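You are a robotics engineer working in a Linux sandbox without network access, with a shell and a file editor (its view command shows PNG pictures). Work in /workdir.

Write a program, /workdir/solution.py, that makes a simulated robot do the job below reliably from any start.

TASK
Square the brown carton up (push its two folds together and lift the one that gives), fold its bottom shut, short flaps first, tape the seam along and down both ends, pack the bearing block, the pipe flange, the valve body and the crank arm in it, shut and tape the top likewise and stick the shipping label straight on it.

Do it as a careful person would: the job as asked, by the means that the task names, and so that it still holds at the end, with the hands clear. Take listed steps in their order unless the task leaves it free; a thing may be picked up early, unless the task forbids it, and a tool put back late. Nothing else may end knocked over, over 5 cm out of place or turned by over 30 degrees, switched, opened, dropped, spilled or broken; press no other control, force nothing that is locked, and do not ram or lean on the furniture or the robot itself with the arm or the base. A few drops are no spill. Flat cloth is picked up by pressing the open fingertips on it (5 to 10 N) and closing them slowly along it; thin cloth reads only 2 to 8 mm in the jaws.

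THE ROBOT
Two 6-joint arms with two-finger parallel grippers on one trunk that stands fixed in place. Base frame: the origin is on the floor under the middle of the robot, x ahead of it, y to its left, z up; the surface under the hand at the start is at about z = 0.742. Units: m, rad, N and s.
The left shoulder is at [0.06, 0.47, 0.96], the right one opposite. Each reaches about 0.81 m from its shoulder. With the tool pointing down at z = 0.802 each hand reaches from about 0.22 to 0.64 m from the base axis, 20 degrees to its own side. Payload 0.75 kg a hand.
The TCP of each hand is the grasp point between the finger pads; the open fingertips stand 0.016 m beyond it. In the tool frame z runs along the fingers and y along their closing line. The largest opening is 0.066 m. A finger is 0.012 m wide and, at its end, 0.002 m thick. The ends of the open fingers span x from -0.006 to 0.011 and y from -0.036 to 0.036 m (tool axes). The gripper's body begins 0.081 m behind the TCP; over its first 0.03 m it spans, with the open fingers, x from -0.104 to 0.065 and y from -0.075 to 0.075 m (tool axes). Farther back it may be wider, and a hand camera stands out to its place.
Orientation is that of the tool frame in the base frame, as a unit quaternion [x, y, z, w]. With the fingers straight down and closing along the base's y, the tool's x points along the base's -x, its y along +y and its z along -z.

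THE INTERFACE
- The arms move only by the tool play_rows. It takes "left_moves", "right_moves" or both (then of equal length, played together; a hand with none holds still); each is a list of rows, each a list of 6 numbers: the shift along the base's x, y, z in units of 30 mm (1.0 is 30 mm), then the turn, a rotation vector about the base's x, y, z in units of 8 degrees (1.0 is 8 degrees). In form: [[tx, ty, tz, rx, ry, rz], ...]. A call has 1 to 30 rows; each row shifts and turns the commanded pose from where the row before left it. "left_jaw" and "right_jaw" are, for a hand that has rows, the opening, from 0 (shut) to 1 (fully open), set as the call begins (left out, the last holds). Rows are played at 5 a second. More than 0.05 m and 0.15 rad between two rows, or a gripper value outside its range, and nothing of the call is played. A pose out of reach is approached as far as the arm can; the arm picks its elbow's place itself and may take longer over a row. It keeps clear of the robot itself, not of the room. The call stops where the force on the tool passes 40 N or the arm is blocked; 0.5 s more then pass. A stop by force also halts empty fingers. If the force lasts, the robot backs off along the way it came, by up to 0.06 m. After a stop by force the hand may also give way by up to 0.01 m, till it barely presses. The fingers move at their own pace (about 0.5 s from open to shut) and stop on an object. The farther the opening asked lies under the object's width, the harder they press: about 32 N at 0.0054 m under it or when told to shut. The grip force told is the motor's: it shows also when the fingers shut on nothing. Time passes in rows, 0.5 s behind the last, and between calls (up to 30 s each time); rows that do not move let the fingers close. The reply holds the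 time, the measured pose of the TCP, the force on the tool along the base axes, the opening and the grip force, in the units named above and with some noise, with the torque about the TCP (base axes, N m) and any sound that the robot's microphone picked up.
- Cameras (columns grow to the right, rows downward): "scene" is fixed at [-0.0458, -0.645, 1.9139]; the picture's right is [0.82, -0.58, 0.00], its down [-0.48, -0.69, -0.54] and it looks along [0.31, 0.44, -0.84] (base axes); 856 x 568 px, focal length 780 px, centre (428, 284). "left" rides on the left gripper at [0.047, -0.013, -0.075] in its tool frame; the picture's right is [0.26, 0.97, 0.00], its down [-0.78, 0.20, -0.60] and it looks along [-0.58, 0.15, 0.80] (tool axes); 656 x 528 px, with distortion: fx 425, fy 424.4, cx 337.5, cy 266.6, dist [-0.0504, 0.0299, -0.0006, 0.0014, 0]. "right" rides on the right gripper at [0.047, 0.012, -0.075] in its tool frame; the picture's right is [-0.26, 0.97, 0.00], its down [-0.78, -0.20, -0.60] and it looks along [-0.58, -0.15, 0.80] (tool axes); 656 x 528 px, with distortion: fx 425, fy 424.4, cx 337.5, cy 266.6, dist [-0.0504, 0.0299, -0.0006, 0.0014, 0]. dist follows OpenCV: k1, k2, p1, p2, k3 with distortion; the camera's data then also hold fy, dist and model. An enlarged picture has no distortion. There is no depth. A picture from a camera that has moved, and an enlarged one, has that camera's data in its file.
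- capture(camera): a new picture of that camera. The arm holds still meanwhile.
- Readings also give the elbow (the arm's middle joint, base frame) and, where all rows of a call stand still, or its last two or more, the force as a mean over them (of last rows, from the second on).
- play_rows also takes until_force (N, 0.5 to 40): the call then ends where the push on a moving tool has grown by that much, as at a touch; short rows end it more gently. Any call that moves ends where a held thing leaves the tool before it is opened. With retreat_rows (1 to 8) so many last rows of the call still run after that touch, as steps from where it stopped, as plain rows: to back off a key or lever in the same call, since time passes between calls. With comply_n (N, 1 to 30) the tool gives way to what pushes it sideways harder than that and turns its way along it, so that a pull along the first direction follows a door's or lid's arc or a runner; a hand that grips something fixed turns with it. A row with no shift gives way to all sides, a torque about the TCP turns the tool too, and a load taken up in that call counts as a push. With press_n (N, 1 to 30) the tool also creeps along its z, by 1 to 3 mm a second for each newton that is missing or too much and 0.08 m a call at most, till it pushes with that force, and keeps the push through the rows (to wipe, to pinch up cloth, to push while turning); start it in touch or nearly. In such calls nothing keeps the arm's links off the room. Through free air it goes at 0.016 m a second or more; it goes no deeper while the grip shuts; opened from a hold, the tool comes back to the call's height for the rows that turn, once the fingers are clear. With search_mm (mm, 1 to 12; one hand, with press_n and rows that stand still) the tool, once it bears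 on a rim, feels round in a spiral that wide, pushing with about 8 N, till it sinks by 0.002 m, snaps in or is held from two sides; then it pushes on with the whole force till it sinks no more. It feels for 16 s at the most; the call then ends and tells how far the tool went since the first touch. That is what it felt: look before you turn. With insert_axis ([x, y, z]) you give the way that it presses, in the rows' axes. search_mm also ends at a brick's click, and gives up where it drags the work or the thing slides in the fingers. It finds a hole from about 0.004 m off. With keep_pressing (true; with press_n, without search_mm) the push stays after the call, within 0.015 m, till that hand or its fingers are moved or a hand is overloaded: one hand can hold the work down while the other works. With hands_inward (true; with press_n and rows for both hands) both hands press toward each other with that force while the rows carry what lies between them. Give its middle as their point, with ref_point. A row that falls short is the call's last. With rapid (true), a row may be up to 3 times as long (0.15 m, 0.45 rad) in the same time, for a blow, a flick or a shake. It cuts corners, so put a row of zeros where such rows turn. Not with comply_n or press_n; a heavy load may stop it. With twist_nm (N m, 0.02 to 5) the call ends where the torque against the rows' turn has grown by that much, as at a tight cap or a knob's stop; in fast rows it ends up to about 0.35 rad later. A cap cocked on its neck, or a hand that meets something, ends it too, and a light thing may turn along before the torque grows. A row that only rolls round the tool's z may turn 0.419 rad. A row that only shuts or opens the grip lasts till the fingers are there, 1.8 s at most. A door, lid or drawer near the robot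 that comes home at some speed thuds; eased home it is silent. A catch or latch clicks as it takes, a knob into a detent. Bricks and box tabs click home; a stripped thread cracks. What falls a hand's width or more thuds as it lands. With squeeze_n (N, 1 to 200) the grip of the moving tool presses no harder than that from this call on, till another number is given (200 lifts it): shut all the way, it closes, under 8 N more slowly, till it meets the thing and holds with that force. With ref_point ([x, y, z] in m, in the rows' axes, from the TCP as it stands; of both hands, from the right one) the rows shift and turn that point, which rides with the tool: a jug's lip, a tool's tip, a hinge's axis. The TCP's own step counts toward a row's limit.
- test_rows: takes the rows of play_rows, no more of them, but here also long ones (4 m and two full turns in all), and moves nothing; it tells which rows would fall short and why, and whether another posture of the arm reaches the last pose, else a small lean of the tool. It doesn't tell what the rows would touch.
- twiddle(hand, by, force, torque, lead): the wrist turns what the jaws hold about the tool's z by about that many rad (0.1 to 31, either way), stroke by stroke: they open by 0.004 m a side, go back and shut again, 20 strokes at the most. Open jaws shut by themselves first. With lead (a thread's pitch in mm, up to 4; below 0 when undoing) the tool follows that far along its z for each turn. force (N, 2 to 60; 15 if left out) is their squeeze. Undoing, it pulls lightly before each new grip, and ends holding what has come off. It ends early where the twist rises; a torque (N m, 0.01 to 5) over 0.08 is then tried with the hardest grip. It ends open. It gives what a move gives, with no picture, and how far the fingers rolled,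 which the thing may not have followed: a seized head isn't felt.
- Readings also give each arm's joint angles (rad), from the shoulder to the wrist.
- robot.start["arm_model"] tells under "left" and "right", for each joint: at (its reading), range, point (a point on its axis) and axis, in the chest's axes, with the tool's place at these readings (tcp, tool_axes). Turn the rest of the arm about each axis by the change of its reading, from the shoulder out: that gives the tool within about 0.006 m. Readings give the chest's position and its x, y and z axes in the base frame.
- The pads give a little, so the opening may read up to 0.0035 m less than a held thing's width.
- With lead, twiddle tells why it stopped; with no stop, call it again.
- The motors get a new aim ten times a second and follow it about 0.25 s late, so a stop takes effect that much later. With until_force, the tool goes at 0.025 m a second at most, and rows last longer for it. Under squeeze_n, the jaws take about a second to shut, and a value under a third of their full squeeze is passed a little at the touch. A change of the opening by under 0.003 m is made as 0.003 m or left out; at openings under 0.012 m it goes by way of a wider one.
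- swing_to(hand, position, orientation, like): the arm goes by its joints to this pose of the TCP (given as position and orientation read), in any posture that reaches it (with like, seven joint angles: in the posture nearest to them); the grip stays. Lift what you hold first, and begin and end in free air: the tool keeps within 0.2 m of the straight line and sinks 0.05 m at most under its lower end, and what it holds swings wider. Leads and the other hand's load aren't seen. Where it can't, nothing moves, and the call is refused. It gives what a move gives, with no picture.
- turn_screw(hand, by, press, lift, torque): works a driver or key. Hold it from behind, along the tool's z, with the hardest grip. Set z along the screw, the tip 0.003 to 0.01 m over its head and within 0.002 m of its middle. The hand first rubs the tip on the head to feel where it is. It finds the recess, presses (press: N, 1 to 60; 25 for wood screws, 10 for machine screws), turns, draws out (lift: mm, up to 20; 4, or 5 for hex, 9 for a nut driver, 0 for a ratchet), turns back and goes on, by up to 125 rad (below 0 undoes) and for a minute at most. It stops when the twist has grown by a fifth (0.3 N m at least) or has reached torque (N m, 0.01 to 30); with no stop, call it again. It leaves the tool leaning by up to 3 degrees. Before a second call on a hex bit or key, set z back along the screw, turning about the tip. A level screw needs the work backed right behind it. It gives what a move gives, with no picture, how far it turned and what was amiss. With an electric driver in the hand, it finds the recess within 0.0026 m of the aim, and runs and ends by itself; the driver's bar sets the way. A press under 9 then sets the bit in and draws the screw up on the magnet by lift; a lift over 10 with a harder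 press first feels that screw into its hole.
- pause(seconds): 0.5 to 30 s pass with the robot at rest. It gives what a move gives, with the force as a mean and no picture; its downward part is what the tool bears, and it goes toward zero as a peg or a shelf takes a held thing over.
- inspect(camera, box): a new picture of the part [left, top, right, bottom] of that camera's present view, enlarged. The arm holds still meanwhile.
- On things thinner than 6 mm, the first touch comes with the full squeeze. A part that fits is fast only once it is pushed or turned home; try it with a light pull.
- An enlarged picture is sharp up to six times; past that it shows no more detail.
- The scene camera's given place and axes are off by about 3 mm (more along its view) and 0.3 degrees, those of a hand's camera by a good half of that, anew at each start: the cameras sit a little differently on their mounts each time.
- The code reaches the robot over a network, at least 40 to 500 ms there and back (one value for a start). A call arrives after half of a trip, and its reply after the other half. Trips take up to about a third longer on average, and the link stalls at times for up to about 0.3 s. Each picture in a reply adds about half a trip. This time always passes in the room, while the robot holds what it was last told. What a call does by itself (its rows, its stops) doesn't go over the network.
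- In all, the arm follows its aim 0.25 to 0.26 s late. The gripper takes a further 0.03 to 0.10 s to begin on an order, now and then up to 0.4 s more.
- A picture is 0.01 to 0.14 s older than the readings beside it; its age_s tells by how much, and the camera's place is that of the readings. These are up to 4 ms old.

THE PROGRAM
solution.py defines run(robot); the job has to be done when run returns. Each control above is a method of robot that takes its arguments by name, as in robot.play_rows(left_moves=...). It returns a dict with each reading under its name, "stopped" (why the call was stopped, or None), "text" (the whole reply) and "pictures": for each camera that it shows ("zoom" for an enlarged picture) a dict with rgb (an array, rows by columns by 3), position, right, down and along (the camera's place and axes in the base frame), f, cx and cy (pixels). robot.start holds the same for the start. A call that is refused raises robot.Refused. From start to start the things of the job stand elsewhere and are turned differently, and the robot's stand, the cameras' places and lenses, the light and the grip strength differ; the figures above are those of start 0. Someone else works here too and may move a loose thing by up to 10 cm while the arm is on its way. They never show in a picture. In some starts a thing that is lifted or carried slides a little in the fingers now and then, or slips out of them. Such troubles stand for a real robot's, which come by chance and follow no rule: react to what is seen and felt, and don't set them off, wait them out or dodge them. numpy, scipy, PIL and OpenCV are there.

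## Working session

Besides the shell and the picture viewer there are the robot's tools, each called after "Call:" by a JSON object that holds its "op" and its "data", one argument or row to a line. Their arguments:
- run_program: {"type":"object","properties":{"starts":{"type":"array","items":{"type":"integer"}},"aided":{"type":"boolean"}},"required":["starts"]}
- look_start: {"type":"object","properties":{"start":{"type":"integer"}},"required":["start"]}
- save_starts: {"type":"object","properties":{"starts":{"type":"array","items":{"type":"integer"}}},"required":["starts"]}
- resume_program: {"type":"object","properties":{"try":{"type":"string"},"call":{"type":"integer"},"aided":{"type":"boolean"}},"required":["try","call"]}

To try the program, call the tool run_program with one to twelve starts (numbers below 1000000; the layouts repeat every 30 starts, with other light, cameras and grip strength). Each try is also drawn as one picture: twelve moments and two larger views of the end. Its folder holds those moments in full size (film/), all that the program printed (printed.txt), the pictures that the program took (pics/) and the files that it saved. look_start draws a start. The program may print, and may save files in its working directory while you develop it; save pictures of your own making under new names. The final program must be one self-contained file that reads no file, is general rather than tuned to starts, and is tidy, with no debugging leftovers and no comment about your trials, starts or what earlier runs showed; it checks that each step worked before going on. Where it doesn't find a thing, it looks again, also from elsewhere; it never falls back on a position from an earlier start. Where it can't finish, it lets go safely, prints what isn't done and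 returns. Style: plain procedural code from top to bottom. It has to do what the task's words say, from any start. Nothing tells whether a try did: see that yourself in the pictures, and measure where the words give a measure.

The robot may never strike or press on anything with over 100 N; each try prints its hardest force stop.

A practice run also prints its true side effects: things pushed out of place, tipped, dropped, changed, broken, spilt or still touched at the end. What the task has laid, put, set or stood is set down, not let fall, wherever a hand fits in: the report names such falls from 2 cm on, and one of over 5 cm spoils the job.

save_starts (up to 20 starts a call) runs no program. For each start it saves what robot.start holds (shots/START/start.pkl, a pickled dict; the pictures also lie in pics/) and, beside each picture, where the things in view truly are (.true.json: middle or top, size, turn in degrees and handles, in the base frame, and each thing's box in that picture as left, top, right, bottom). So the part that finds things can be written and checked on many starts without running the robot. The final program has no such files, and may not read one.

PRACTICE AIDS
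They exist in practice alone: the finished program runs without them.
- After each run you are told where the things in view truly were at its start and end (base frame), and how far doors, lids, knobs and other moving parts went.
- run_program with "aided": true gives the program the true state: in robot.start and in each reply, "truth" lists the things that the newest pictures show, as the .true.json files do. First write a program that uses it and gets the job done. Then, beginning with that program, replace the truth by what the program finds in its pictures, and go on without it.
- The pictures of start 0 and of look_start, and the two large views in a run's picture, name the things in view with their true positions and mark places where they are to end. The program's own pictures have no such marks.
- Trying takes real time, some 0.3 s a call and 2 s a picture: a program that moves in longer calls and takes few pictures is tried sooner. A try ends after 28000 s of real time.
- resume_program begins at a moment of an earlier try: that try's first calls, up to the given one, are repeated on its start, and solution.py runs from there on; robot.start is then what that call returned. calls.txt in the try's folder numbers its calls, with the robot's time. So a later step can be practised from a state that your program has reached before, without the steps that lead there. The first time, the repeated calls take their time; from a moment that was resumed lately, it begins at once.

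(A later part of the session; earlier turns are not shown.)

```bash
cd /workdir; sed -n 228,312p src/vision.py; echo ------; sed -n 1,85p src/motion.py
```

```text
                slope = np.column_stack([normal * view["f"], -np.sum(normal * (p - view["c"]), 1)]) / depth[:, None] @ T[:3, :3].T
                J = np.zeros((len(s), len(z)))
                for k in range(n):
                    J[:, k] = np.sum(slope * (edge_points(nudged[k][g][1].reshape(-1, 3), s) - X), 1) / (1e-3 * sigma[k])
                J[:, own] = -np.hstack([slope, np.cross(X - T[:3, 3], slope)])
                J[:, n:n + m] = J[:, own] @ chain[:, :m]
                coarse = max(1.0, view["f"] / 1100)
                rows.append(J / coarse)
                misses.append(-offset / coarse)
                trusts.append(ramp(strength, 0.2, 0.5))
                owners.append(np.full(len(s), i))
        if not rows:
            break
        J, r, trust, owner = np.vstack(rows), np.concatenate(misses), np.concatenate(trusts), np.concatenate(owners)
        step = np.zeros(len(z))
        for scale in np.maximum(span / vec(1.5, 2.5, 3.5, 4.5), 0.8):
            weight = trust / (1 + ((r + J @ step) / scale) ** 2) ** 2 / (4 * scale ** 2)
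            H = J.T @ (weight[:, None] * J) + prior
            step = -np.linalg.solve(H, J.T @ (weight * r) + prior @ (z - centre))
        z = z + step
        good = (np.abs(r + J @ step) < 2.0) & (trust > 0.3)
        counts = np.array([[np.sum(owner == i), np.sum(good[owner == i])] for i in range(len(views))])
    cov = np.linalg.inv(H)
    if learn:
        S["errors"], S["errors cov"] = z[n:n + m], cov[n:n + m, n:n + m]
    return z[:n], np.sqrt(np.diag(cov)[:n]), counts


def ground_map(view, image, z, xs, ys):
    """An image of the view laid on the level z, and where that level is seen."""
    X, Y = np.meshgrid(xs, ys, indexing="ij")
    points = np.stack([X, Y, np.full_like(X, z)], -1)
    uv = project(view, points).astype(np.float32)
    seen = cv2.remap(1 - view["hidden"], uv, None, cv2.INTER_NEAREST) > 0
    seen &= (points - view["T"][:3, 3]) @ view["T"][:3, 2] > 0.03
    return cv2.remap(image, uv, None, cv2.INTER_LINEAR), seen


def robot_solids(hand, q, width):
    """Rough blocks round an arm, for telling which parts of a picture it hides."""
    tool, points, dirs = arm_chain(hand, q)
    solids = [at(tool, s) for s in finger_solids(width)]
    solids.append(at(tool, block((-0.045, -0.078, -0.125), (0.045, 0.078, -0.058))))
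    solids.append(at(tool, block((-0.125, -0.030, -0.150), (0.070, 0.035, -0.060))))
    solids.append(at(tool, block((-0.050, -0.045, -0.230), (0.045, 0.045, -0.110))))
    for a, b in ((points[1], points[2]), (points[2], points[3])):
        solids.append(at(pose(a, axes(b - a, dirs[1])), block((-0.06, -0.05, -0.04), (0.045, 0.05, np.linalg.norm(b - a) + 0.02))))
    solids.append(shoulder(hand) + block((-0.10, -0.10, -0.13), (0.10, 0.10, 0.03)))
    return solids


# ---------------------------------------------------------------- the carton

LENGTH, WIDTH, BOARD, FLAP = 0.220, 0.150, 0.0035, 0.0764
HALF_LONG, HALF_SHORT = 0.0506, 0.0468
WALLS = ("front", "right", "back", "left")


def wall_frames(fold):
    """Frames on the walls' inner faces: x along the wall, y towards the top flaps, z into the carton.

    The carton's own frame lies in the middle of the front wall's inner face."""
    frames, T = {}, pose((-LENGTH / 2, 0, 0))
    for k, wall in enumerate(WALLS):
        size = WIDTH if k % 2 else LENGTH
        frames[wall] = T @ pose((size / 2, 0, 0))
        T = T @ pose((size, 0, 0), ry(-(np.pi - fold if k % 2 else fold)))
    return frames


def flap_frame(frames, wall, end, angle):
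    """Frame on a flap's crease, with end * y running out to its tip; end is -1 for the bottom, 1 for the top."""
    half = HALF_SHORT if wall in ("left", "right") else HALF_LONG
    return frames[wall] @ pose((0, end * half, -BOARD / 2), rot(EX * end * angle))


def carton_solids(T, fold, flaps):
    frames, solids = wall_frames(fold), []
    for k, wall in enumerate(WALLS):
        size, half = (WIDTH / 2, HALF_SHORT) if k % 2 else (LENGTH / 2, HALF_LONG)
        solids.append(at(T @ frames[wall], block((-size, -half, -BOARD), (size, half, 0))))
        for end in (-1, 1):
            solids.append(at(T @ flap_frame(frames, wall, end, flaps.get((wall, end), 0.0)),
                             block((-size + 0.0025, 0, -BOARD / 2), (size - 0.0025, end * FLAP, BOARD / 2))))
    return np.array(solids)
------
from vision import *

# ---------------------------------------------------------------- moving

JAW = 0.066
TIP = vec(0.004, 0, 0.016)
STIFFNESS = vec(48, 200, 200, 70, 37, 10)
HAND_HULL = np.vstack([block((-0.002, -0.036, 0.016), (0.010, 0.036, 0.016))[::2], block((-0.040, -0.076, -0.110), (0.035, 0.076, -0.075)),
                       block((-0.110, -0.030, -0.135), (0.065, 0.030, -0.075))])
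ROBOT_TRUNK = block((-0.3, -0.6, 0.3), (0.16, 0.6, 0.83))[None]
STICKING = vec(0.28, 0.56, 0.46, 0.15, 0.10, 0.28) * DEG
ELBOW_WEIGHT, WRIST_WEIGHT, HAND_WEIGHT = 3.5, 4.1, 2.8


class Trouble(Exception):
    """A step that can't be finished."""


def note(*a):
    pass


def begin(robot):
    S = {"robot": robot, "reply": robot.start, "errors": np.zeros(len(ERRORS_SPREAD)), "errors cov": np.diag(ERRORS_SPREAD ** 2),
         "order": {}, "aim": {}, "joints": {}, "heading": {}, "push": {}, "pushing": {}, "bias": {},
         "point": {hand: TIP for hand in HANDS}, "load": {hand: (TIP, 0.0) for hand in HANDS},
         "things": {}, "solids": {}, "packed": [], "grip": None}
    for hand in HANDS:
        resume_from_here(S, hand)
    return S


def read_pose(S, hand):
    reply = S["reply"]
    return pose(reply[hand + "_position"], Rotation.from_quat(reply[hand + "_orientation"]).as_matrix())


def offsets(S, hand):
    return S["errors"][ERRORS_AT[hand]:ERRORS_AT[hand] + 6]


def tool(S, hand):
    """Where the tool truly is."""
    q = read_joints(S["reply"], hand)
    return arm_chain(hand, q + offsets(S, hand))[0] @ inv(arm_chain(hand, q)[0]) @ read_pose(S, hand)


def tip(S, hand):
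    return at(tool(S, hand), TIP)


def tip_pose(p, R):
    return pose(p - R @ TIP, R)


def width(S, hand):
    return S["reply"][hand + "_grip_width"]


def resume_from_here(S, hand):
    S["aim"][hand] = tool(S, hand)
    S["joints"][hand] = read_joints(S["reply"], hand) + offsets(S, hand)
    S["heading"][hand], S["bias"][hand] = np.zeros(6), np.zeros(6)
    S["push"][hand] = S["pushing"][hand] = np.zeros(3)
    S["order"][hand] = orders_for(S, hand, [S["aim"][hand]])[0][0]


def joints_for(hand, T, near):
    found = [near + wrap(q - near) for q in arm_solutions(hand, T)]
    return min(found, key=lambda q: np.abs(q - near)[3:].sum()) if found else near


def ease(hand, poses):
    """How well inside its reach and its joints' ranges the arm can keep along the poses (1 is well), and its first joint angles."""
    margin = min(1.0, (0.602 - max(reach(hand, T) for T in poses)) / 0.05)
    best = (min(margin, 0.0) - 9, None)
    for first in arm_solutions(hand, poses[0]):
        qs = [first]
        for T in poses[1:]:
            qs.append(joints_for(hand, T, qs[-1]))
        qs = np.array(qs)
        room = np.minimum(qs - JOINT_LOW, JOINT_HIGH - qs).min(0) / (vec(20, 12, 20, 35, 20, 35) * DEG)
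        straight = np.abs(qs[:, 4]).min() / (25 * DEG)
        best = max(best, (min(margin, room.min(), straight) - 0.01 * np.abs(qs[:, [3, 5]]).mean(), first), key=lambda b: b[0])
    return best
```

```bash
cd /workdir; cat src/survey.py src/carton.py
```

```text
from motion import *

# ---------------------------------------------------------------- the flat carton and the calibration

FLAT_FOLD = 2 * DEG
MAT_SIZE = vec(0.304, 0.423)
GRID_X, GRID_Y = np.arange(0.10, 0.80, 0.004), np.arange(-0.55, 0.45, 0.004)


def lying(x, y, yaw):
    """The carton on its front wall; at yaw 0 its top flaps point away from the robot."""
    return pose((x, y, MAT_Z + BOARD), rz(yaw - np.pi / 2))


def best_rectangle(score, size, yaws):
    """Middle, yaw and mean score of the rectangle that covers the most of a ground map."""
    best, cell = (-np.inf,), GRID_X[1] - GRID_X[0]
    reach_ = int(np.hypot(*size) / 2 / cell) + 1
    X, Y = np.mgrid[-reach_:reach_ + 1, -reach_:reach_ + 1] * cell
    for yaw in yaws:
        inside = (np.abs(X * np.cos(yaw) + Y * np.sin(yaw)) < size[0] / 2) & (np.abs(Y * np.cos(yaw) - X * np.sin(yaw)) < size[1] / 2)
        total = cv2.filter2D(score, -1, inside.astype(np.float32) / inside.sum(), borderType=cv2.BORDER_CONSTANT)
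        i, j = np.unravel_index(np.argmax(total), total.shape)
        if total[i, j] > best[0]:
            best = (total[i, j], vec(GRID_X[i], GRID_Y[j]), yaw)
    return best[1], best[2], best[0]


def mean_map(views, name, z):
    total, count = np.zeros((len(GRID_X), len(GRID_Y)), np.float32), 0
    for view in views:
        image, seen = ground_map(view, colour(view, name), z, GRID_X, GRID_Y)
        total, count = total + (2 * image - 1) * seen, count + seen
    return (total / np.maximum(count, 1)).astype(np.float32)


def flat_model(x):
    return [("card", carton_solids(lying(*x[:3]), FLAT_FOLD, {}))]


def guess_flat(views):
    middle, yaw, score = best_rectangle(mean_map(views, "card", 0.75), (0.25, 0.37), np.arange(-60, 61, 3) * DEG)
    return vec(*(middle + WIDTH / 2 * vec(-np.sin(yaw), np.cos(yaw))), yaw), score


def viewing_pose(hand, target, distance, R):
    """The pose with these axes at which the free part of the hand's picture is centred on the target."""
    s = SIDE[hand]
    return pose(target - R @ (unit(vec(-0.42, 0.08 * s, 0.88)) * distance + vec(0.047, -0.012 * s, -0.075)), R)


def survey_poses(hand, target):
    s, poses = SIDE[hand], []
    for tilt, towards, yaw, distance in ((15, 50, -75, 0.40), (35, 20, -100, 0.36), (10, 70, -25, 0.40), (40, 85, -40, 0.33),
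                                         (25, 60, 25, 0.38), (20, 45, 70, 0.36)):
        T = viewing_pose(hand, target, distance, leaning(tilt * DEG, -s * towards * DEG, np.pi / 2 + s * yaw * DEG))
        T[0, 3], T[2, 3] = np.clip(T[0, 3], 0.22, 0.5), max(T[2, 3], 0.92)
        while reach(hand, T) > 0.57:
            T = shifted(T, 0.01 * unit((shoulder(hand) - T[:3, 3]) * vec(1, 1, 0)))
        poses.append(T)
    return poses


def survey(S):
    """Find the flat carton and calibrate the cameras and the joints on it. Returns where its front wall lies."""
    travel(S, parked("left"), parked("right"), floor=0.9, jaws={hand: JAW for hand in HANDS})
    for _ in range(3):
        S["errors"], S["errors cov"] = np.zeros(len(ERRORS_SPREAD)), np.diag(ERRORS_SPREAD ** 2)
        travel(S, **{hand: survey_poses(hand, vec(0.43, -0.04, MAT_Z))[0] for hand in HANDS}, floor=0.9)
        rest(S)
        S["scene"] = look(S, "scene")
        x, score = guess_flat([S["scene"]] + [look(S, hand) for hand in HANDS])
        note("guess", x, score)
        middle = at(lying(*x), (WIDTH / 2, 0, 0))
        travel(S, parked("left"), parked("right"), floor=0.9)
        rest(S)
        views = [look_closely(S, middle + block((-0.2, -0.27, 0), (0.2, 0.27, 0)))]
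        for hand in HANDS:
            for T in survey_poses(hand, middle):
                travel(S, **{hand: T}, floor=0.88)
                rest(S)
                views.append(look(S, hand))
            travel(S, **{hand: parked(hand)}, floor=0.88)
        x, worst = calibrate(S, views, x)
        if worst > 0.45:
            break
    else:
        raise Trouble("the flat carton can't be made out")
    S["mat"] = best_rectangle(mean_map(views, "not bench", MAT_Z), MAT_SIZE, [0.0])[0]
    for hand in HANDS:
        resume_from_here(S, hand)
    return x


def calibrate(S, views, x):
    """Returns the carton's place and the share of its outline that agrees in the view that agrees least."""
    spread = S["errors cov"]
    x = fit_outlines(S, flat_model, x, (0.02, 0.02, 0.08), views, (50, 40, 30, 20, 12, 8, 5), 8, learn=True)[0]
    S["errors cov"] = spread
    x, _, counts = fit_outlines(S, flat_model, x, (0.02, 0.02, 0.08), views, (8, 5, 4, 4), learn=True)
    shares = (counts[:, 1] + 15) / (counts[:, 0] + 15)
    note("calibrated", x, np.round(shares, 2), S["errors"][6:12] / DEG, S["errors"][18:24] / DEG)
    return x, shares[1:].min()
from survey import *

# ---------------------------------------------------------------- finding the carton in any stance

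FLAP_KEYS = [(wall, end) for end in (-1, 1) for wall in WALLS]
SHUT = np.pi / 2


def carton_state(stance, x, y, yaw, fold=np.pi / 2, flaps=None):
    return {"stance": stance, "place": vec(x, y, yaw), "fold": fold, "flaps": dict(flaps or {})}


def middle_frame(box):
    """Frame in the middle between the walls, with the axes of the carton's own."""
    x, y, yaw = box["place"]
    tip_, z = {"lying": (0.0, BOARD + WIDTH / 2 * np.sin(box["fold"])), "bottom up": (-np.pi / 2, HALF_LONG + FLAP),
               "upright": (-np.pi / 2, HALF_LONG + BOARD / 2)}[box["stance"]]
    return pose((x, y, MAT_Z + z), rz(yaw - np.pi / 2) @ rot(EX * tip_))


def front_frame(box):
    return middle_frame(box) @ pose(-WIDTH / 2 * vec(np.cos(box["fold"]), 0, np.sin(box["fold"])))


def box_solids(box):
    return carton_solids(front_frame(box), box["fold"], box["flaps"])


def surface_points(solids, count=5):
    """Points spread through a set of blocks."""
    share = np.random.default_rng(0).uniform(0.04, 0.96, (len(solids), count * count, 3))
    return (solids[:, :1] + np.einsum("kni,kij->knj", share, solids[:, [4, 2, 1]] - solids[:, :1])).reshape(-1, 3)


def best_place(views, name, points, centre, shifts, turns):
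    """The shift and turn about the centre that put the most of the points on the colour in all views, and that share."""
    best = (-1.0, None, None)
    for turn in turns:
        moved = ((points - centre) @ rz(turn).T + centre)[None] + shifts[:, None]
        total = 0.0
        for view in views:
            known = np.where(view["hidden"] > 0, np.float32(0.6), colour(view, name))
            total = total + sample(cv2.copyMakeBorder(known, 1, 1, 1, 1, cv2.BORDER_CONSTANT, value=0.5), project(view, moved) + 1).mean(1)
        total = total / len(views) - 0.05 * np.linalg.norm(shifts, axis=1) - 0.01 * abs(turn)
        best = max(best, (total.max(), shifts[np.argmax(total)], turn), key=lambda b: b[0])
    return best[1], best[2], best[0]


def shift_grid(span, step):
    line = np.arange(-round(span / step), round(span / step) + 1) * step
    return np.array([(x, y, 0.0) for x in line for y in line])


def searched(box, views):
    """The carton moved to where the views show its colour."""
    shift, turn, _ = best_place(views, "card", surface_points(box_solids(box), 3), middle_frame(box)[:3, 3], shift_grid(0.13, 0.013), np.arange(-40, 41, 8) * DEG)
    return box | {"place": box["place"] + (*shift[:2], turn)}


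def fit_carton(S, box, views, loose=(), fold_spread=0.1):
    """Fit the carton's place, the angle of its walls and of the loose flaps. Returns it and the share of its outline that agrees."""
    def state(x):
        return carton_state(box["stance"], *x[:4], box["flaps"] | dict(zip(loose, x[4:])))

    start = np.concatenate([box["place"], [box["fold"]], [box["flaps"].get(key, 0.0) for key in loose]])
    sigma = np.concatenate([vec(0.03, 0.03, 0.15, fold_spread), np.full(len(loose), 0.3)])
    x, _, counts = fit_outlines(S, lambda x: [("card", box_solids(state(x)))], start, sigma, views, (30, 20, 12, 8, 5, 4), 8)
    note("carton fit", box["stance"], x[:2], np.round(x[2:] / DEG, 1), round(counts[:, 1].sum() / max(counts[:, 0].sum(), 60), 2))
    return state(x), counts[:, 1].sum() / max(counts[:, 0].sum(), 60)


def lookout(hand, target, swing=0.0, distance=0.40):
    """A pose on the hand's own side from which its camera sees the target."""
    bearing = np.arctan2(*(target - shoulder(hand))[1::-1]) + swing
    return viewing_pose(hand, target, distance, leaning(15 * DEG, bearing, bearing + np.pi / 2))


def find_carton(S, *guesses, hands=HANDS, loose=(), fold_spread=0.1):
    """Look at the carton with these hands and the scene camera, from other places too if the first pictures don't settle it."""
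    best = (guesses[0], 0.0)
    for swing in (0.0, 25 * DEG, -20 * DEG):
        target = middle_frame(best[0] if best[1] > 0.4 else guesses[0])[:3, 3]
        travel(S, **{hand: lookout(hand, target, SIDE[hand] * swing) for hand in hands}, floor=1.03, jaws={hand: JAW for hand in hands})
        rest(S)
        views = [look(S, hand) for hand in hands] + [look_closely(S, target + block((-0.17, -0.2, -0.1), (0.17, 0.2, 0.14)))]
        for search, guess in ((search, guess) for search in (False, True) for guess in guesses):
            if best[1] < 0.8 - 0.08 * search:
                best = max(best, fit_carton(S, searched(guess, views) if search else guess, views, loose, fold_spread), key=lambda fit: fit[1])
        show_fit(views, [("card", box_solids(best[0]))])
        if best[1] > 0.65:
            break
    if best[1] < 0.45:
        raise Trouble("the carton can't be made out")
    S["box"] = best[0]
    return best[0]


# ---------------------------------------------------------------- standing the carton on end


def roof_grip(box, along, rolled):
    """The fingers reach over the upper long flap and pinch the wall behind its crease."""
    return front_frame(box) @ wall_frames(box["fold"])["back"] @ pose((along, -HALF_LONG - 0.001, -BOARD / 2), axes(EY, -EZ if rolled else EZ))


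def standing_poses(box, goal, along, rolled):
    """The hand's way from the lying carton's roof to where the carton stands with that end up."""
    first, last = roof_grip(box, along, rolled), roof_grip(goal | {"fold": box["fold"]}, along, rolled)
    pitch, yaw = -np.pi / 2 * middle_frame(box)[:3, 0], goal["place"][2] - box["place"][2]
    poses = [shifted(first, -0.115 * first[:3, 2] + 0.10 * EZ), shifted(first, -0.115 * first[:3, 2]), first, shifted(first, 0.05 * EZ)]
    for s in np.linspace(0, 1, 9)[1:]:
        drop = (2 * HALF_LONG + FLAP) * np.sin(s * np.pi / 2) + (WIDTH + BOARD) * np.cos(s * np.pi / 2)
        p = first[:3, 3] + s * (last[:3, 3] - first[:3, 3])
        poses.append(pose((p[0], p[1], MAT_Z + drop + 0.05), rz(s * s * yaw) @ rot(s * pitch) @ first[:3, :3]))
    return poses + [last, shifted(last, 0.11 * EZ)]


def stand_on_end(S, box, goal):
    """Take the lying carton by its roof and stand it up with its near end on top. Returns whether it stayed in the hand."""
    ways = [(hand, standing_poses(box, goal | {"place": goal["place"] - (0, 0, back)}, along, rolled))
            for hand in HANDS for back in (0, np.pi) for along in (0, -0.05, 0.05) for rolled in (False, True)]
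    hand, poses = max(ways, key=lambda way: min(0.7, ease(*way)[0]))
    note("stand", hand, ease(hand, poses)[0])
    other = HANDS[1 - HANDS.index(hand)]
    travel(S, **{hand: poses, other: parked(other)}, floor=0.96, jaws={hand: 0.05})
    go(S, hand, poses[1])
    settle(S, hand)
    go(S, hand, poses[2], step=0.015)
    settle(S, hand, within=0.003)
    peek(S, "in")
    note("width", set_jaw(S, hand, 0.0, 5))
    go(S, hand, poses[3], step=0.012)
    peek(S, "up")
    go(S, hand, poses[4:8], step=0.02, turn=0.1)
    peek(S, "half")
    go(S, hand, poses[8:-2], step=0.02, turn=0.1)
    note("width", width(S, hand))
    go(S, hand, shifted(poses[-2], 0.012 * EZ), step=0.012)
    settle(S, hand)
    peek(S, "over")
    feel(S, hand, -EZ, 0.024, behind=0.002)
    note("down", lag(S, hand), tool(S, hand)[:3, 3] - poses[-2][:3, 3])
    peek(S, "down")
    set_jaw(S, hand, 0.035)
    go(S, hand, shifted(S["aim"][hand], 0.115 * EZ), step=0.02)
    peek(S, "free")


# ---------------------------------------------------------------- turning the carton over between two hands

SIDE_GRIP = vec(0, 0.034, 0)


def bearing_of(v):
    return np.arctan2(v[1], v[0])


def flipping_frames(box, goal, sense):
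    """Frames on the line between the hands, as the carton goes up, over and down, with the share of the turn."""
    start, end = middle_frame(box) @ pose(SIDE_GRIP), middle_frame(goal) @ pose(-SIDE_GRIP)
    corners = block((-LENGTH / 2, -HALF_LONG - BOARD, 0), (LENGTH / 2 + BOARD, HALF_LONG + FLAP, 0)) - SIDE_GRIP
    frames = []
    for s in np.linspace(0, 1, 15):
        R = rz(s * (goal["place"][2] - box["place"][2])) @ start[:3, :3] @ rz(sense * s * np.pi)
        p = start[:3, 3] + s * (end[:3, 3] - start[:3, 3])
        frames.append((pose((p[0], p[1], MAT_Z + 0.022 - (corners @ R[2]).min()), R), s))
    return [(start, 0.0)] + frames + [(pose(end[:3, 3], frames[-1][0][:3, :3]), 1.0)]


def inward_of(hand, T):
    return -SIDE[hand] * T[:3, 2]


def side_poses(hand, frames, tilt, aside, closing, turning):
    """A hand's fingertips on its long wall all the way: two of them that turn with the carton, or both as one pivot."""
    poses = []
    for T, s in frames:
        inward = inward_of(hand, T)
        if turning:
            across = T[:3, :3] @ vec(np.cos(closing), np.sin(closing), 0)
            down = T[:3, :3] @ vec(-np.sin(closing), np.cos(closing), 0) * np.sign(np.cos(closing))
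            roll = tilt * np.cos(s * np.pi) + aside
            R = axes(np.cos(roll) * inward + np.sin(roll) * down, across)
        else:
            R = leaning(np.pi / 2 - tilt, bearing_of(inward) + aside, bearing_of(inward) + aside + closing)
        poses.append(tip_pose(T[:3, 3] - inward * (WIDTH / 2 + BOARD + 0.005 * abs(R[:, 0] @ inward)), R))
    return poses


def obstacles(S, *but):
    """Blocks round the things that lie on the bench."""
    return np.concatenate([solids for name, solids in S["solids"].items() if name not in but])


def room_over_bench(S, T, opening=0.0):
    """How far the hand keeps from the bench and from the things on it."""
    solids = at(T, hand_solids(opening))
    lowest = solids[2:, :, 2].min()
    return lowest - MAT_Z if lowest > 0.85 else min(lowest - MAT_Z, clearance(solids, obstacles(S)))


def plan_side(S, hand, frames, turning):
    def room(poses):
        worst = 1.0
        for k in (0, -1, -3, -5, 3):
            body, T, inward = at(poses[k], hand_solids(0.0)[2:].reshape(-1, 3)), frames[k][0], inward_of(hand, frames[k][0])
            off = (T[:3, 3] - body) @ inward - WIDTH / 2 - BOARD
            worst = min(worst, off.min() / 0.02, room_over_bench(S, shifted(poses[k], -0.01 * inward), JAW * turning) / 0.025)
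        return worst

    def square_on(poses):
        return (0.45 - max(abs(T[:3, 0] @ inward_of(hand, F)) for T, (F, _) in zip(poses, frames))) / 0.03

    turns = [(t, a, c) for t, a in ((20, 0), (20, 4), (20, -4), (24, 0)) for c in (0, 180, 20, 200, -20, 160)] if turning else [
        (t, a, c) for a in (0, 20, -20, 35, -35) for t in (35, 45, 25) for c in (0, 180, 30, 210, -30, 150, 60, 240, -60, 120, 90, -90)]
    return best_of((side_poses(hand, frames, *vec(*turn) * DEG, turning) for turn in turns), square_on, lambda poses: ease(hand, poses[::2])[0] / 0.7, room)


def plan_turn_over(S, box, goal):
    plans = []
    for sense in (1, -1):
        frames = flipping_frames(box, goal, sense)
        for turner in HANDS:
            sides = {hand: plan_side(S, hand, frames, hand == turner) for hand in HANDS}
            plans.append((min(side[1] for side in sides.values()), turner, frames, {hand: side[0] for hand, side in sides.items()}))
            note("turn over", sense, turner, [side[1] for side in sides.values()])
    return max(plans, key=lambda plan: plan[0])


def carry_between(S, frames, poses, turner=None, force=6.0):
    """Squeeze the carton between the hands and take it through the frames. Returns whether it stayed between them."""
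    def apart(k, out, up=0.0):
        return [shifted(poses[hand][k], up * EZ - out * inward_of(hand, frames[k][0])) for hand in HANDS]

    def squeeze(k, newton):
        S["push"] = {hand: newton * inward_of(hand, frames[k][0]) for hand in HANDS}

    def held():
        note("span", np.linalg.norm(tip(S, "left") - tip(S, "right")) - WIDTH - 2 * BOARD, lag(S, "left")[:3] * 1000, lag(S, "right")[:3] * 1000)
        return abs(np.linalg.norm(tip(S, "left") - tip(S, "right")) - WIDTH - 2 * BOARD) < 0.016

    travel(S, *apart(0, 0.045, 0.12), floor=0.96, jaws={hand: JAW * (hand == turner) for hand in HANDS})
    move(S, *apart(0, 0.03, 0.01))
    move(S, *apart(0, 0.012), step=0.01)
    settle(S, *HANDS)
    move(S, *apart(0, 0.0), step=0.004)
    squeeze(0, force)
    follow(S, *([T] * 4 for T in apart(0, 0.0)))
    peek(S, "held")
    for k in range(1, len(frames)):
        kept = held()
        if not kept:
            break
        squeeze(k, force)
        move(S, *apart(k, 0.0, -0.004 * (turner is not None and k == len(frames) - 1)), step=0.008, turn=0.08)
    squeeze(k, 0.0)
    move(S, *(shifted(S["aim"][hand], -0.015 * inward_of(hand, frames[k][0]) + 0.008 * EZ) for hand in HANDS), step=0.005)
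    peek(S, "down")
    move(S, *(shifted(S["aim"][hand], 0.13 * EZ - 0.04 * inward_of(hand, frames[k][0])) for hand in HANDS))
    return kept


def turn_over(S, box, goal):
    _, turner, frames, poses = plan_turn_over(S, box, goal)
    return carry_between(S, frames, poses, turner)


def shift_carton(S, box, goal):
    """Slide the standing carton to a better place between the two hands."""
    level = pose((0, -0.03 * (box["stance"] == "upright"), 0))
    first, last = middle_frame(box) @ level, middle_frame(goal) @ level
    frames = [(blend(first, last, s), s) for s in np.linspace(0, 1, 6)]
    sides = {hand: plan_side(S, hand, frames, False) for hand in HANDS}
    note("shift", [side[1] for side in sides.values()])
    return carry_between(S, frames, {hand: side[0] for hand, side in sides.items()})
```

```bash
cd /workdir; cat src/square.py src/main.py src/dev.py tools/last.sh
```

```text
from label import *

# ---------------------------------------------------------------- squaring up

FOLD_LIMIT = 135 * DEG
# Tilt, bearing of the fingers and bearing of their closing line, as the left hand turns out of the rising wall's way.
LEFT_TURNS = vec((25, 31, -14), (24, 45, 30), (19, 80, 65), (12, 90, 90)) * DEG


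def wedge_point(grip):
    """The end of the outer finger's pad, with the jaws open: the wedge that takes a fold at its hinge line."""
    return vec(0.004, SIDE[grip["hand"]] * (-1 if grip["rolled"] else 1) * JAW / 2, 0.016)


def wedge(S, grip):
    return at(inv(grip["frame"]), at(tool(S, grip["hand"]), wedge_point(grip)))


def wedge_pose(grip, u, z, tilt, towards, closing, out=0.0):
    R = grip["frame"][:3, :3] @ ry(-SIDE[grip["hand"]] * out) @ leaning(tilt, towards, closing + (0.0 if grip["rolled"] else np.pi))
    return pose(at(grip["frame"], (u, grip["v"], z)) - R @ wedge_point(grip), R)


def upper_fold(left, fold):
    """Where the fold that gives lies, for the other one at u = left."""
    return vec(left + LENGTH + WIDTH * np.cos(fold), BOARD + WIDTH * np.sin(fold))


def turn_poses(grip, u):
    return [wedge_pose(grip, u - back, 0.001, *turn) for turn, back in zip(LEFT_TURNS, (0, 0.002, 0.004, 0.004))]


def stop_pose(grip, u, z, fold):
    """The left hand as a stop at the lower fold, leaning away as far as the rising wall needs."""
    return wedge_pose(grip, u, z, *LEFT_TURNS[-1], max(0.0, fold - (42 if grip["rolled"] else 54) * DEG))


def lifting_pose(grip, u, z, fold=0.0):
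    return wedge_pose(grip, u, z, 18 * DEG, np.pi, 0.0, max(0.0, fold - 60 * DEG) / 4)


def squaring_grips(frame):
    """Where along its fold each hand takes it, and the way round that suits its arm best."""
    grips = []
    for hand, v in (("left", np.clip(0.15 * frame[0, 0], -0.03, 0.03)), ("right", -0.03)):
        ways = [{"hand": hand, "frame": frame, "v": v, "rolled": rolled} for rolled in (False, True)]
        for grip in ways:
            if hand == "left":
                grip["poses"] = turn_poses(grip, -0.117) + [stop_pose(grip, u, 0.01, a * DEG) for u, a in ((-0.09, 55), (-0.06, 70), (-0.03, 84))]
            else:
                grip["poses"] = [lifting_pose(grip, *upper_fold(u, a * DEG), a * DEG) for u, a in ((-0.11, 0), (-0.02, 84), (-0.02, 135))]
        grips.append(max(ways, key=lambda grip: ease(hand, grip["poses"])[0]))
    return grips


def squeeze_folds(S, low, high, fold, force, down=0.0):
    """Set both hands to push along the line between the two folds."""
    along = low["frame"][:3, :3] @ unit(np.insert(upper_fold(0, fold), 1, high["v"] - low["v"]))
    force = min(force, strongest_push(S, "right", along))
    S["push"] = {"left": min(0.7 * force, strongest_push(S, "left", along) * 0.8) * along * vec(1, 1, 0) - down * EZ, "right": -force * along}


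def spare(S, low, high, fold):
    """By how much the wedges stand farther apart than the folds would at this angle."""
    span = np.linalg.norm(wedge(S, high) - wedge(S, low))
    return span - np.hypot(np.linalg.norm(upper_fold(0, fold) - (0, BOARD)), high["v"] - low["v"])


def slide_onto_fold(S, high, start, end, level):
    """Bring the right wedge in level, putting its height right on the way."""
    S["push"]["right"] = np.zeros(3)
    go(S, "right", lifting_pose(high, start, level), step=0.008)
    for u in np.arange(start - 0.005, end, -0.005):
        go(S, "right", lifting_pose(high, u, level), step=0.005)
        note("glide", wedge(S, high) * 1000, level * 1000)
        S["bias"]["right"][2] += np.clip(0.55 * (level - wedge(S, high)[2]), -0.003, 0.003)


def break_open(S, low, high, mat):
    """Push the flat carton's folds together at their hinge lines and lift the right one. Returns whether it gave."""
    for height in (0.0092, 0.0078, 0.0106, 0.0092):
        stop = wedge(S, low)[0]
        slide_onto_fold(S, high, min(stop + 0.412, 0.292), stop + 0.366, mat + height)
        u, _, z = wedge(S, high)
        squeeze_folds(S, low, high, FLAT_FOLD, 18.0, 9.0)
        move(S, turn_poses(low, stop)[0], [lifting_pose(high, u, z)] * 3)
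        before = spare(S, low, high, FLAT_FOLD)
        move(S, turn_poses(low, stop)[0], lifting_pose(high, u - 0.002, z + 0.028), step=0.004)
        shrunk = before - spare(S, low, high, FLAT_FOLD)
        note("lifted", height, S["push"]["right"], wedge(S, low) * 1000, wedge(S, high) * 1000, before * 1000, shrunk * 1000)
        peek(S, "lifted")
        if abs(before) < 0.008 and 0.001 < shrunk < 0.005:
            return True
        squeeze_folds(S, low, high, FLAT_FOLD, 3.0, 9.0)
        move(S, turn_poses(low, stop)[0], lifting_pose(high, u, z), step=0.005)
        if abs(before) > 0.008 or shrunk > 0.005:
            break
    return False


def raise_walls(S, low, high, fold):
    """Go on pushing the folds together till the walls stand upright, shoving the carton clear of the left side's things."""
    stop = wedge(S, low)[0]
    over = wedge(S, high)[2] - upper_fold(0, fold)[1]

    def lifted(angle, shift=0.0):
        return lifting_pose(high, *upper_fold(stop + 0.005 + shift, angle) + (0, over), angle)

    before = spare(S, low, high, fold)
    squeeze_folds(S, low, high, 38 * DEG, 6.0, 4.0)
    move(S, stop_pose(low, stop, 0.001, 0.0), [lifted(a) for a in np.linspace(fold, 38 * DEG, 4)[1:]], step=0.006)
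    note("38", wedge(S, low) * 1000, wedge(S, high) * 1000, before, spare(S, low, high, 38 * DEG))
    peek(S, "38")
    if abs(spare(S, low, high, 38 * DEG) - before) > 0.009:
        squeeze_folds(S, low, high, fold, 3.0, 4.0)
        move(S, stop_pose(low, stop, 0.001, 0.0), lifted(fold), step=0.008)
        return False
    squeeze_folds(S, low, high, 84 * DEG, 4.0)
    steps = [(a * DEG, 0.095 * (a - 38) / 46) for a in np.linspace(38, 84, 7)[1:]]
    move(S, [stop_pose(low, stop + shift, 0.007, a) for a, shift in steps], [lifted(a, shift) for a, shift in steps], step=0.008)
    note("84", wedge(S, low) * 1000, wedge(S, high) * 1000)
    peek(S, "84")
    return True


def overbend(S, low, high):
    """The right wedge alone takes the creases as far as they go, since they spring back, and lets them return."""
    turn, corner, left = high["frame"][:3, :3], wedge(S, high), wedge(S, low)[0] + 0.008
    fold = np.arccos(np.clip((corner[0] - left - LENGTH) / WIDTH, -1, 1))
    over = corner[2] - upper_fold(left, fold)[1]

    def sweep(start, end, press, drive):
        radial = turn @ vec(np.cos(end), 0, np.sin(end))
        S["push"]["right"] = -press * radial + drive * np.cross(radial, turn[:, 1])
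        go(S, "right", [lifting_pose(high, *upper_fold(left, a) + (0, over), a) for a in np.linspace(start, end, 5)[1:]], step=0.008)
        note("sweep", end / DEG, wedge(S, high) * 1000, S["reply"]["right_contact_force"])

    sweep(fold, 90 * DEG, 12.0, 1.5)
    S["push"]["left"] = np.zeros(3)
    go(S, "left", [shifted(S["aim"]["left"], k * turn @ vec(-0.04, 0, 0.07)) for k in (1, 3)])
    peek(S, "off")
    sweep(90 * DEG, 102 * DEG, 8.0, 1.5)
    sweep(102 * DEG, 116 * DEG, 1.0, 1.5)
    peek(S, "116")
    sweep(116 * DEG, FOLD_LIMIT, 0.0, 3.0)
    peek(S, "135")
    rest(S, 30)
    peek(S, "135")
    sweep(FOLD_LIMIT, 95 * DEG, 0.0, 0.0)
    go(S, "right", [shifted(S["aim"]["right"], turn @ vec(0.06, 0, up)) for up in (0.002, 0.06)], step=0.012)
    peek(S, "free")


def push_square(S, T, fold):
    """One go at squaring the carton that lies at T with its walls at this angle."""
    low, high = squaring_grips(T @ pose((0, 0, -BOARD)))
    flat = fold < 8 * DEG
    left, corner = turn_poses(low, -LENGTH / 2 - 0.007)[0 if flat else -1], upper_fold(-LENGTH / 2, fold)
    right, up = lifting_pose(high, corner[0] + 0.032, 0.0 if flat else corner[1]), 0.10 * EZ
    travel(S, [shifted(left, up)] + low["poses"][0 if flat else 3:], [shifted(right, up)] + high["poses"], jaws={"left": JAW, "right": JAW})
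    move(S, [shifted(left, 0.02 * EZ), shifted(left, 0.01 * EZ)], [shifted(right, 0.02 * EZ), shifted(right, 0.01 * EZ)], step=0.02)
    settle(S, "left")
    S["push"]["left"] = -9 * EZ
    go(S, "left", left, step=0.004)
    if flat:
        feel(S, "right", -EZ, 0.024)
        note("mat", wedge(S, high) * 1000)
        if not break_open(S, low, high, wedge(S, high)[2]):
            return
        fold = 12.5 * DEG
        squeeze_folds(S, low, high, fold, 10.0, 6.0)
        move(S, turn_poses(low, wedge(S, low)[0])[1:], S["aim"]["right"], turn=0.1)
        peek(S, "spun")
    else:
        slide_onto_fold(S, high, corner[0] + 0.032, wedge(S, low)[0] + corner[0] + LENGTH / 2, corner[1] - 0.002)
    if raise_walls(S, low, high, fold):
        overbend(S, low, high)


def lying_box(x, fold, shift=0.0):
    """The lying carton whose front wall has this place, shifted along its length."""
    return carton_state("lying", *at(lying(*x), (shift + WIDTH / 2 * np.cos(fold), 0, 0))[:2], x[2], fold)


def front_place(box):
    return vec(*front_frame(box)[:2, 3], box["place"][2])


def squaring_ratings(S, x):
    """How well the flat carton lies there for squaring: on the mat, within both arms' reach and with room for the hands."""
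    low, high = squaring_grips(lying(*x) @ pose((0, 0, -BOARD)))
    things, stop = obstacles(S), at(lying(*x), (-LENGTH / 2 - 0.007, low["v"], 0))
    return [ease("left", low["poses"])[0] / 0.55, ease("right", high["poses"])[0] / 0.7,
            *(MAT_SIZE / 2 - abs(stop[:2] - S["mat"])) / 0.012, (0.075 - abs(x[0] - S["mat"][0])) / 0.04,
            min(room_for(T, things, JAW) for T in (low["poses"][0], low["poses"][2], stop_pose(low, -0.117, 0.001, 0.0))) / 0.014,
            room_for(lifting_pose(high, 0.285, 0.0), things, JAW) / 0.010, clearance(flat_model(x)[0][1], things) / 0.012]


def drag_flat(S, start, goal):
    """Press on the flat carton with both hands and slide it over the mat."""
    frames, steps = [blend(lying(*start), lying(*goal), s) for s in np.linspace(0, 1, 6)], {}
    for hand, u, z in (("left", -0.05, 0.005), ("right", 0.105, 0.008)):
        grips = [tip_pose(vec(u, 0, z), leaning(20 * DEG, (1 - SIDE[hand]) * np.pi / 2 + SIDE[hand] * aside * DEG, closing * DEG))
                 for aside in (30, 60, 0) for closing in (90, -90, 60, -120, 120, -60)]
        grip = best_of(grips, lambda grip: (SIDE[hand] * (0.0275 - at(grip, HAND_HULL)[:, 0])).min() / 0.01,
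                       lambda grip: ease(hand, [F @ grip for F in frames[::5]])[0] / 0.5, lambda grip: min(room_over_bench(S, F @ grip) for F in frames[::5]) / 0.015)[0]
        pull = 1.2 * unit(at(frames[-1] @ grip, TIP) - at(frames[0] @ grip, TIP))
        steps[hand] = [(shifted(frames[0] @ grip, 0.015 * EZ), np.zeros(3))] + [(F @ grip, (k > 0) * pull - 5 * EZ) for k, F in enumerate(frames)] + [(frames[-1] @ grip, -2 * EZ)]
    come_to_flaps(S, steps, {hand: 0.0 for hand in HANDS}, 0.08)
    bear_along(S, {hand: steps[hand][1:] for hand in HANDS}, most=2.5)
    withdraw(S, *HANDS)


def square_up(S):
    """Square the carton, after sliding it to where the hands have room, till its walls stay near upright."""
    box, drags = S["box"], 0
    for _ in range(9):
        x, flat = front_place(box), box["fold"] < 8 * DEG
        note("ratings", np.round(squaring_ratings(S, x), 2))
        if flat and drags < 3 and min(squaring_ratings(S, x)) < 0.65:
            starts = [x] + [vec(ahead, aside, yaw * DEG) for ahead in S["mat"][0] + vec(-0.02, 0.02) for aside in (-0.03, 0.0, 0.03) for yaw in (-5, 5, 15)]
            goal, score = climb(starts, (0.012, 0.012, 0.05), lambda place: squaring_ratings(S, place), rounds=70)
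            note("drag", goal, score, np.round(squaring_ratings(S, goal), 2))
            if min(squaring_ratings(S, goal)) > min(squaring_ratings(S, x)) + 0.2:
                drag_flat(S, x, goal)
                box, drags = find_carton(S, lying_box(goal, FLAT_FOLD), box, fold_spread=0.01), drags + 1
                peek(S, "dragged")
                continue
        push_square(S, lying(*x), FLAT_FOLD if flat else box["fold"])
        withdraw(S, *HANDS)
        box = find_carton(S, *(lying_box(x, fold * DEG, shift) for fold, shift in ((86, 0.095), (2, 0), (18, 0), (35, 0.04), (60, 0.08))), fold_spread=0.25)
        peek(S, "squared")
        if box["fold"] > 76 * DEG:
            return
    raise Trouble("the carton doesn't stay square")
from square import *

# ---------------------------------------------------------------- the job


def look_round(S):
    S["box"] = lying_box(survey(S), FLAT_FOLD)
    missing = scan(S, SHAPES)
    if missing:
        raise Trouble("the %s can't be found" % missing[0])
    find_carton(S, S["box"], fold_spread=0.01)
import pickle,sys,os,json
import motion
from motion import *
LOG=[None]
def fmt(x):
    if isinstance(x,np.ndarray): return np.round(x,4).tolist() if x.dtype.kind=='f' else x.tolist()
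    if isinstance(x,(float,np.floating)): return round(float(x),4)
    if isinstance(x,(tuple,list)): return [fmt(y) for y in x]
    if isinstance(x,dict): return {k:fmt(y) for k,y in x.items()}
    return x
def L(*a):
    if LOG[0] is None: LOG[0]=open('log.txt','w')
    print(*[fmt(x) for x in a],file=LOG[0],flush=True)
def hook():
    for m in list(sys.modules.values()):
        if getattr(m,'__file__','') and str(m.__file__).startswith('/workdir/src') and hasattr(m,'note'): m.note=L; m.peek=snap; m.show_fit=show_fit_
def save(S,tag):
    n=S['robot']._n-1+S.get('call0',0)
    d={k:v for k,v in S.items() if k not in('robot','views')}
    d['call0']=n
    d['scene']={k:v for k,v in d['scene'].items() if k in('rgb','T','f','c','camera','read')}
    pickle.dump(d,open(f'state_{tag}.pkl','wb')); L('== saved',tag,'call',n,'t',S['reply']['t'])
def load(robot,run,tag):
    S=pickle.load(open(f'/workdir/runs/{run}/state_{tag}.pkl','rb')); S['robot']=robot
    if 'joints' not in S:
        S['joints']={h:read_joints(S['reply'],h)+offsets(S,h) for h in HANDS};S['heading']={h:np.zeros(6) for h in HANDS}
    for k in('push','pushing'): S.setdefault(k,{h:np.zeros(3) for h in HANDS})
    if int(run[:3])<68:
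        for h in HANDS: S['bias'][h][3:]=S['bias'][h][3:]@S['aim'][h][:3,:3]
    S.setdefault('point',{h:TIP for h in HANDS});S.setdefault('load',{h:(TIP,0.0) for h in HANDS})
    if int(run[:3])<73:
        for h in HANDS:
            S['bias'][h]=np.zeros(6);O=orders_for(S,h,[S['aim'][h]])[0][0];A=S['order'][h]
            S['bias'][h]=np.concatenate([A[:3,3]-O[:3,3],rotvec(O[:3,:3].T@A[:3,:3])])
    S.setdefault('grip',None)
    return S
def truth(r):
    return {t['name'].replace('brown carton ',''):t for t in r.get('truth',[])}
def show(S,tag='',hands=HANDS):
    r=S['reply']
    for h in hands: L(tag,h,'t',r['t'],'tip',tip(S,h),'lag',(lag(S,h)[:3]*1000).round(1),(lag(S,h)[3:]/DEG).round(1),'F',r[h+'_contact_force'],'w',width(S,h))
def angles(S,tag='',r=None):
    t=truth(r or S['reply'])
    c=t.get('brown carton',{})
    L(tag,'carton',c.get('centre'),c.get('yaw'),c.get('tilt'),' '.join(sorted(''.join(w[0] if w!='back' else 'k' for w in k.split())+'=%g'%v['now'] for k,v in t.items() if 'now' in v and (abs(v['now'])>0.9))))
def snap(S,tag,c=(0.42,0,0.8),r=0.22,cams=()):
    uv=project(S['scene'],np.array(c)+block((-r*0.7,-r,-0.06),(r*0.7,r,r*0.5)))
    h,w=S['scene']['rgb'].shape[:2]
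    k=min(1,max(np.ptp(uv[:,0])/w,np.ptp(uv[:,1])/h,1/6));size=k*vec(w,h)
    co=np.clip((uv.min(0)+uv.max(0)-size)/2,0,vec(w,h)-size)
    rr=S['robot'].inspect(camera='scene',box=[int(v) for v in (*co,*(co+size))])
    S['snapn']=S.get('snapn',0)+1
    cv2.imwrite(f"s_{S['snapn']:03d}_{tag}.png",rr['pictures']['zoom']['rgb'][...,::-1])
    for cam in cams:
        cv2.imwrite(f"s_{S['snapn']:03d}_{tag}_{cam}.png",S['robot'].capture(camera=cam)['pictures'][cam]['rgb'][...,::-1])
    if 'truth' in rr: angles(S,tag,rr)
    return rr
def fold(S,tag='',cams=()):
    t=truth(snap(S,tag,cams=cams))
    return t['left wall']['now'] if 'left wall' in t else t['right wall']['now'] if 'right wall' in t else 180-t['back wall']['now']
def draw(v,groups):
    im=v['rgb'].copy()
    im[v['hidden']>0]=im[v['hidden']>0]//2+np.array([0,0,60],'u1')
    for name,sol in groups:
        s=(line_samples if sol.shape[1]==2 else outline_samples)(v,v['T'],sol,3)
        if len(s):
            for p in project(v,edge_points(sol.reshape(-1,3),s)): cv2.circle(im,(int(round(p[0])),int(round(p[1]))),1,(255,0,255),-1)
    return im
NF=[0]
def show_fit_(views,groups):
    NF[0]+=1
    cv2.imwrite(f'f_{NF[0]:03d}.png',np.hstack([cv2.resize(draw(v,groups),(int(v['rgb'].shape[1]*400/v['rgb'].shape[0]),400),interpolation=cv2.INTER_AREA) for v in views])[...,::-1])
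def true_things(start):
    d=pickle.load(open('/workdir/tools/layouts.pkl','rb'))[start%30]
    return {n:t for n,t in d.items() if 'carton' not in n}
def true_obstacles(start):
    out=[]
    for n,t in true_things(start).items():
        s=np.array(t['size'])/2;lo,hi=t['foot_top_z']
        if abs(t['tilt']-90)<30: s=s[[0,2,1]]
        out.append(at(pose((*t['centre'][:2],0),rz(t['yaw']*DEG)),block((-s[0],-s[1],lo),(s[0],s[1],hi))))
    return np.array(out)
def keep_view(v,tag):
    pickle.dump({k:v[k] for k in v if k in('rgb','T','f','c','camera','read','hidden','joints','jitter')},open(f'view_{tag}.pkl','wb'))
    cv2.imwrite(f's_v_{tag}.png',v['rgb'][...,::-1])
def load_view(path):
    v=pickle.load(open(path,'rb'))
    soft=cv2.GaussianBlur(v['rgb'].astype(np.float32),(0,0),0.7);log=np.log(soft+6)
    v.update(soft=soft,red=log[...,0]-log[...,1],blue=log[...,2]-log[...,1],light=log[...,1]);return v
def fake_things(S,start):
    from things import SHAPES,remember,thing_frame
    T=true_things(start);S['things']={};S['solids']={};S.setdefault('packed',[])
    for n in SHAPES:
        t=T.get(n) or T.get({'label':'shipping label','tape gun':'red tape gun'}.get(n))
        if t is None: t={'centre':{'tape gun':(.55,-.37),'valve body':(.3,.5),'label':(.58,.3)}[n],'yaw':-90 if n=='label' else 0}
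        remember(S,n,thing_frame(*t['centre'][:2],(t['yaw']+90*(n=='label'))*DEG))
#!/bin/bash
# usage: last.sh [run] [glob] [cols] [scale] : log + montage of newest run
d=${1:-$(ls -d /workdir/runs/* | tail -1)}; [ -d "$d" ] || d=/workdir/runs/$1; echo $d
cut -c1-${W:-330} $d/log.txt | tail -${N:-60}
cd $d; f=$(ls ${2:-s_*.png} 2>/dev/null); [ -n "$f" ] && python3 /workdir/tools/mont.py /tmp/m.png ${3:-3} ${4:-0.6} $f
exit 0
```

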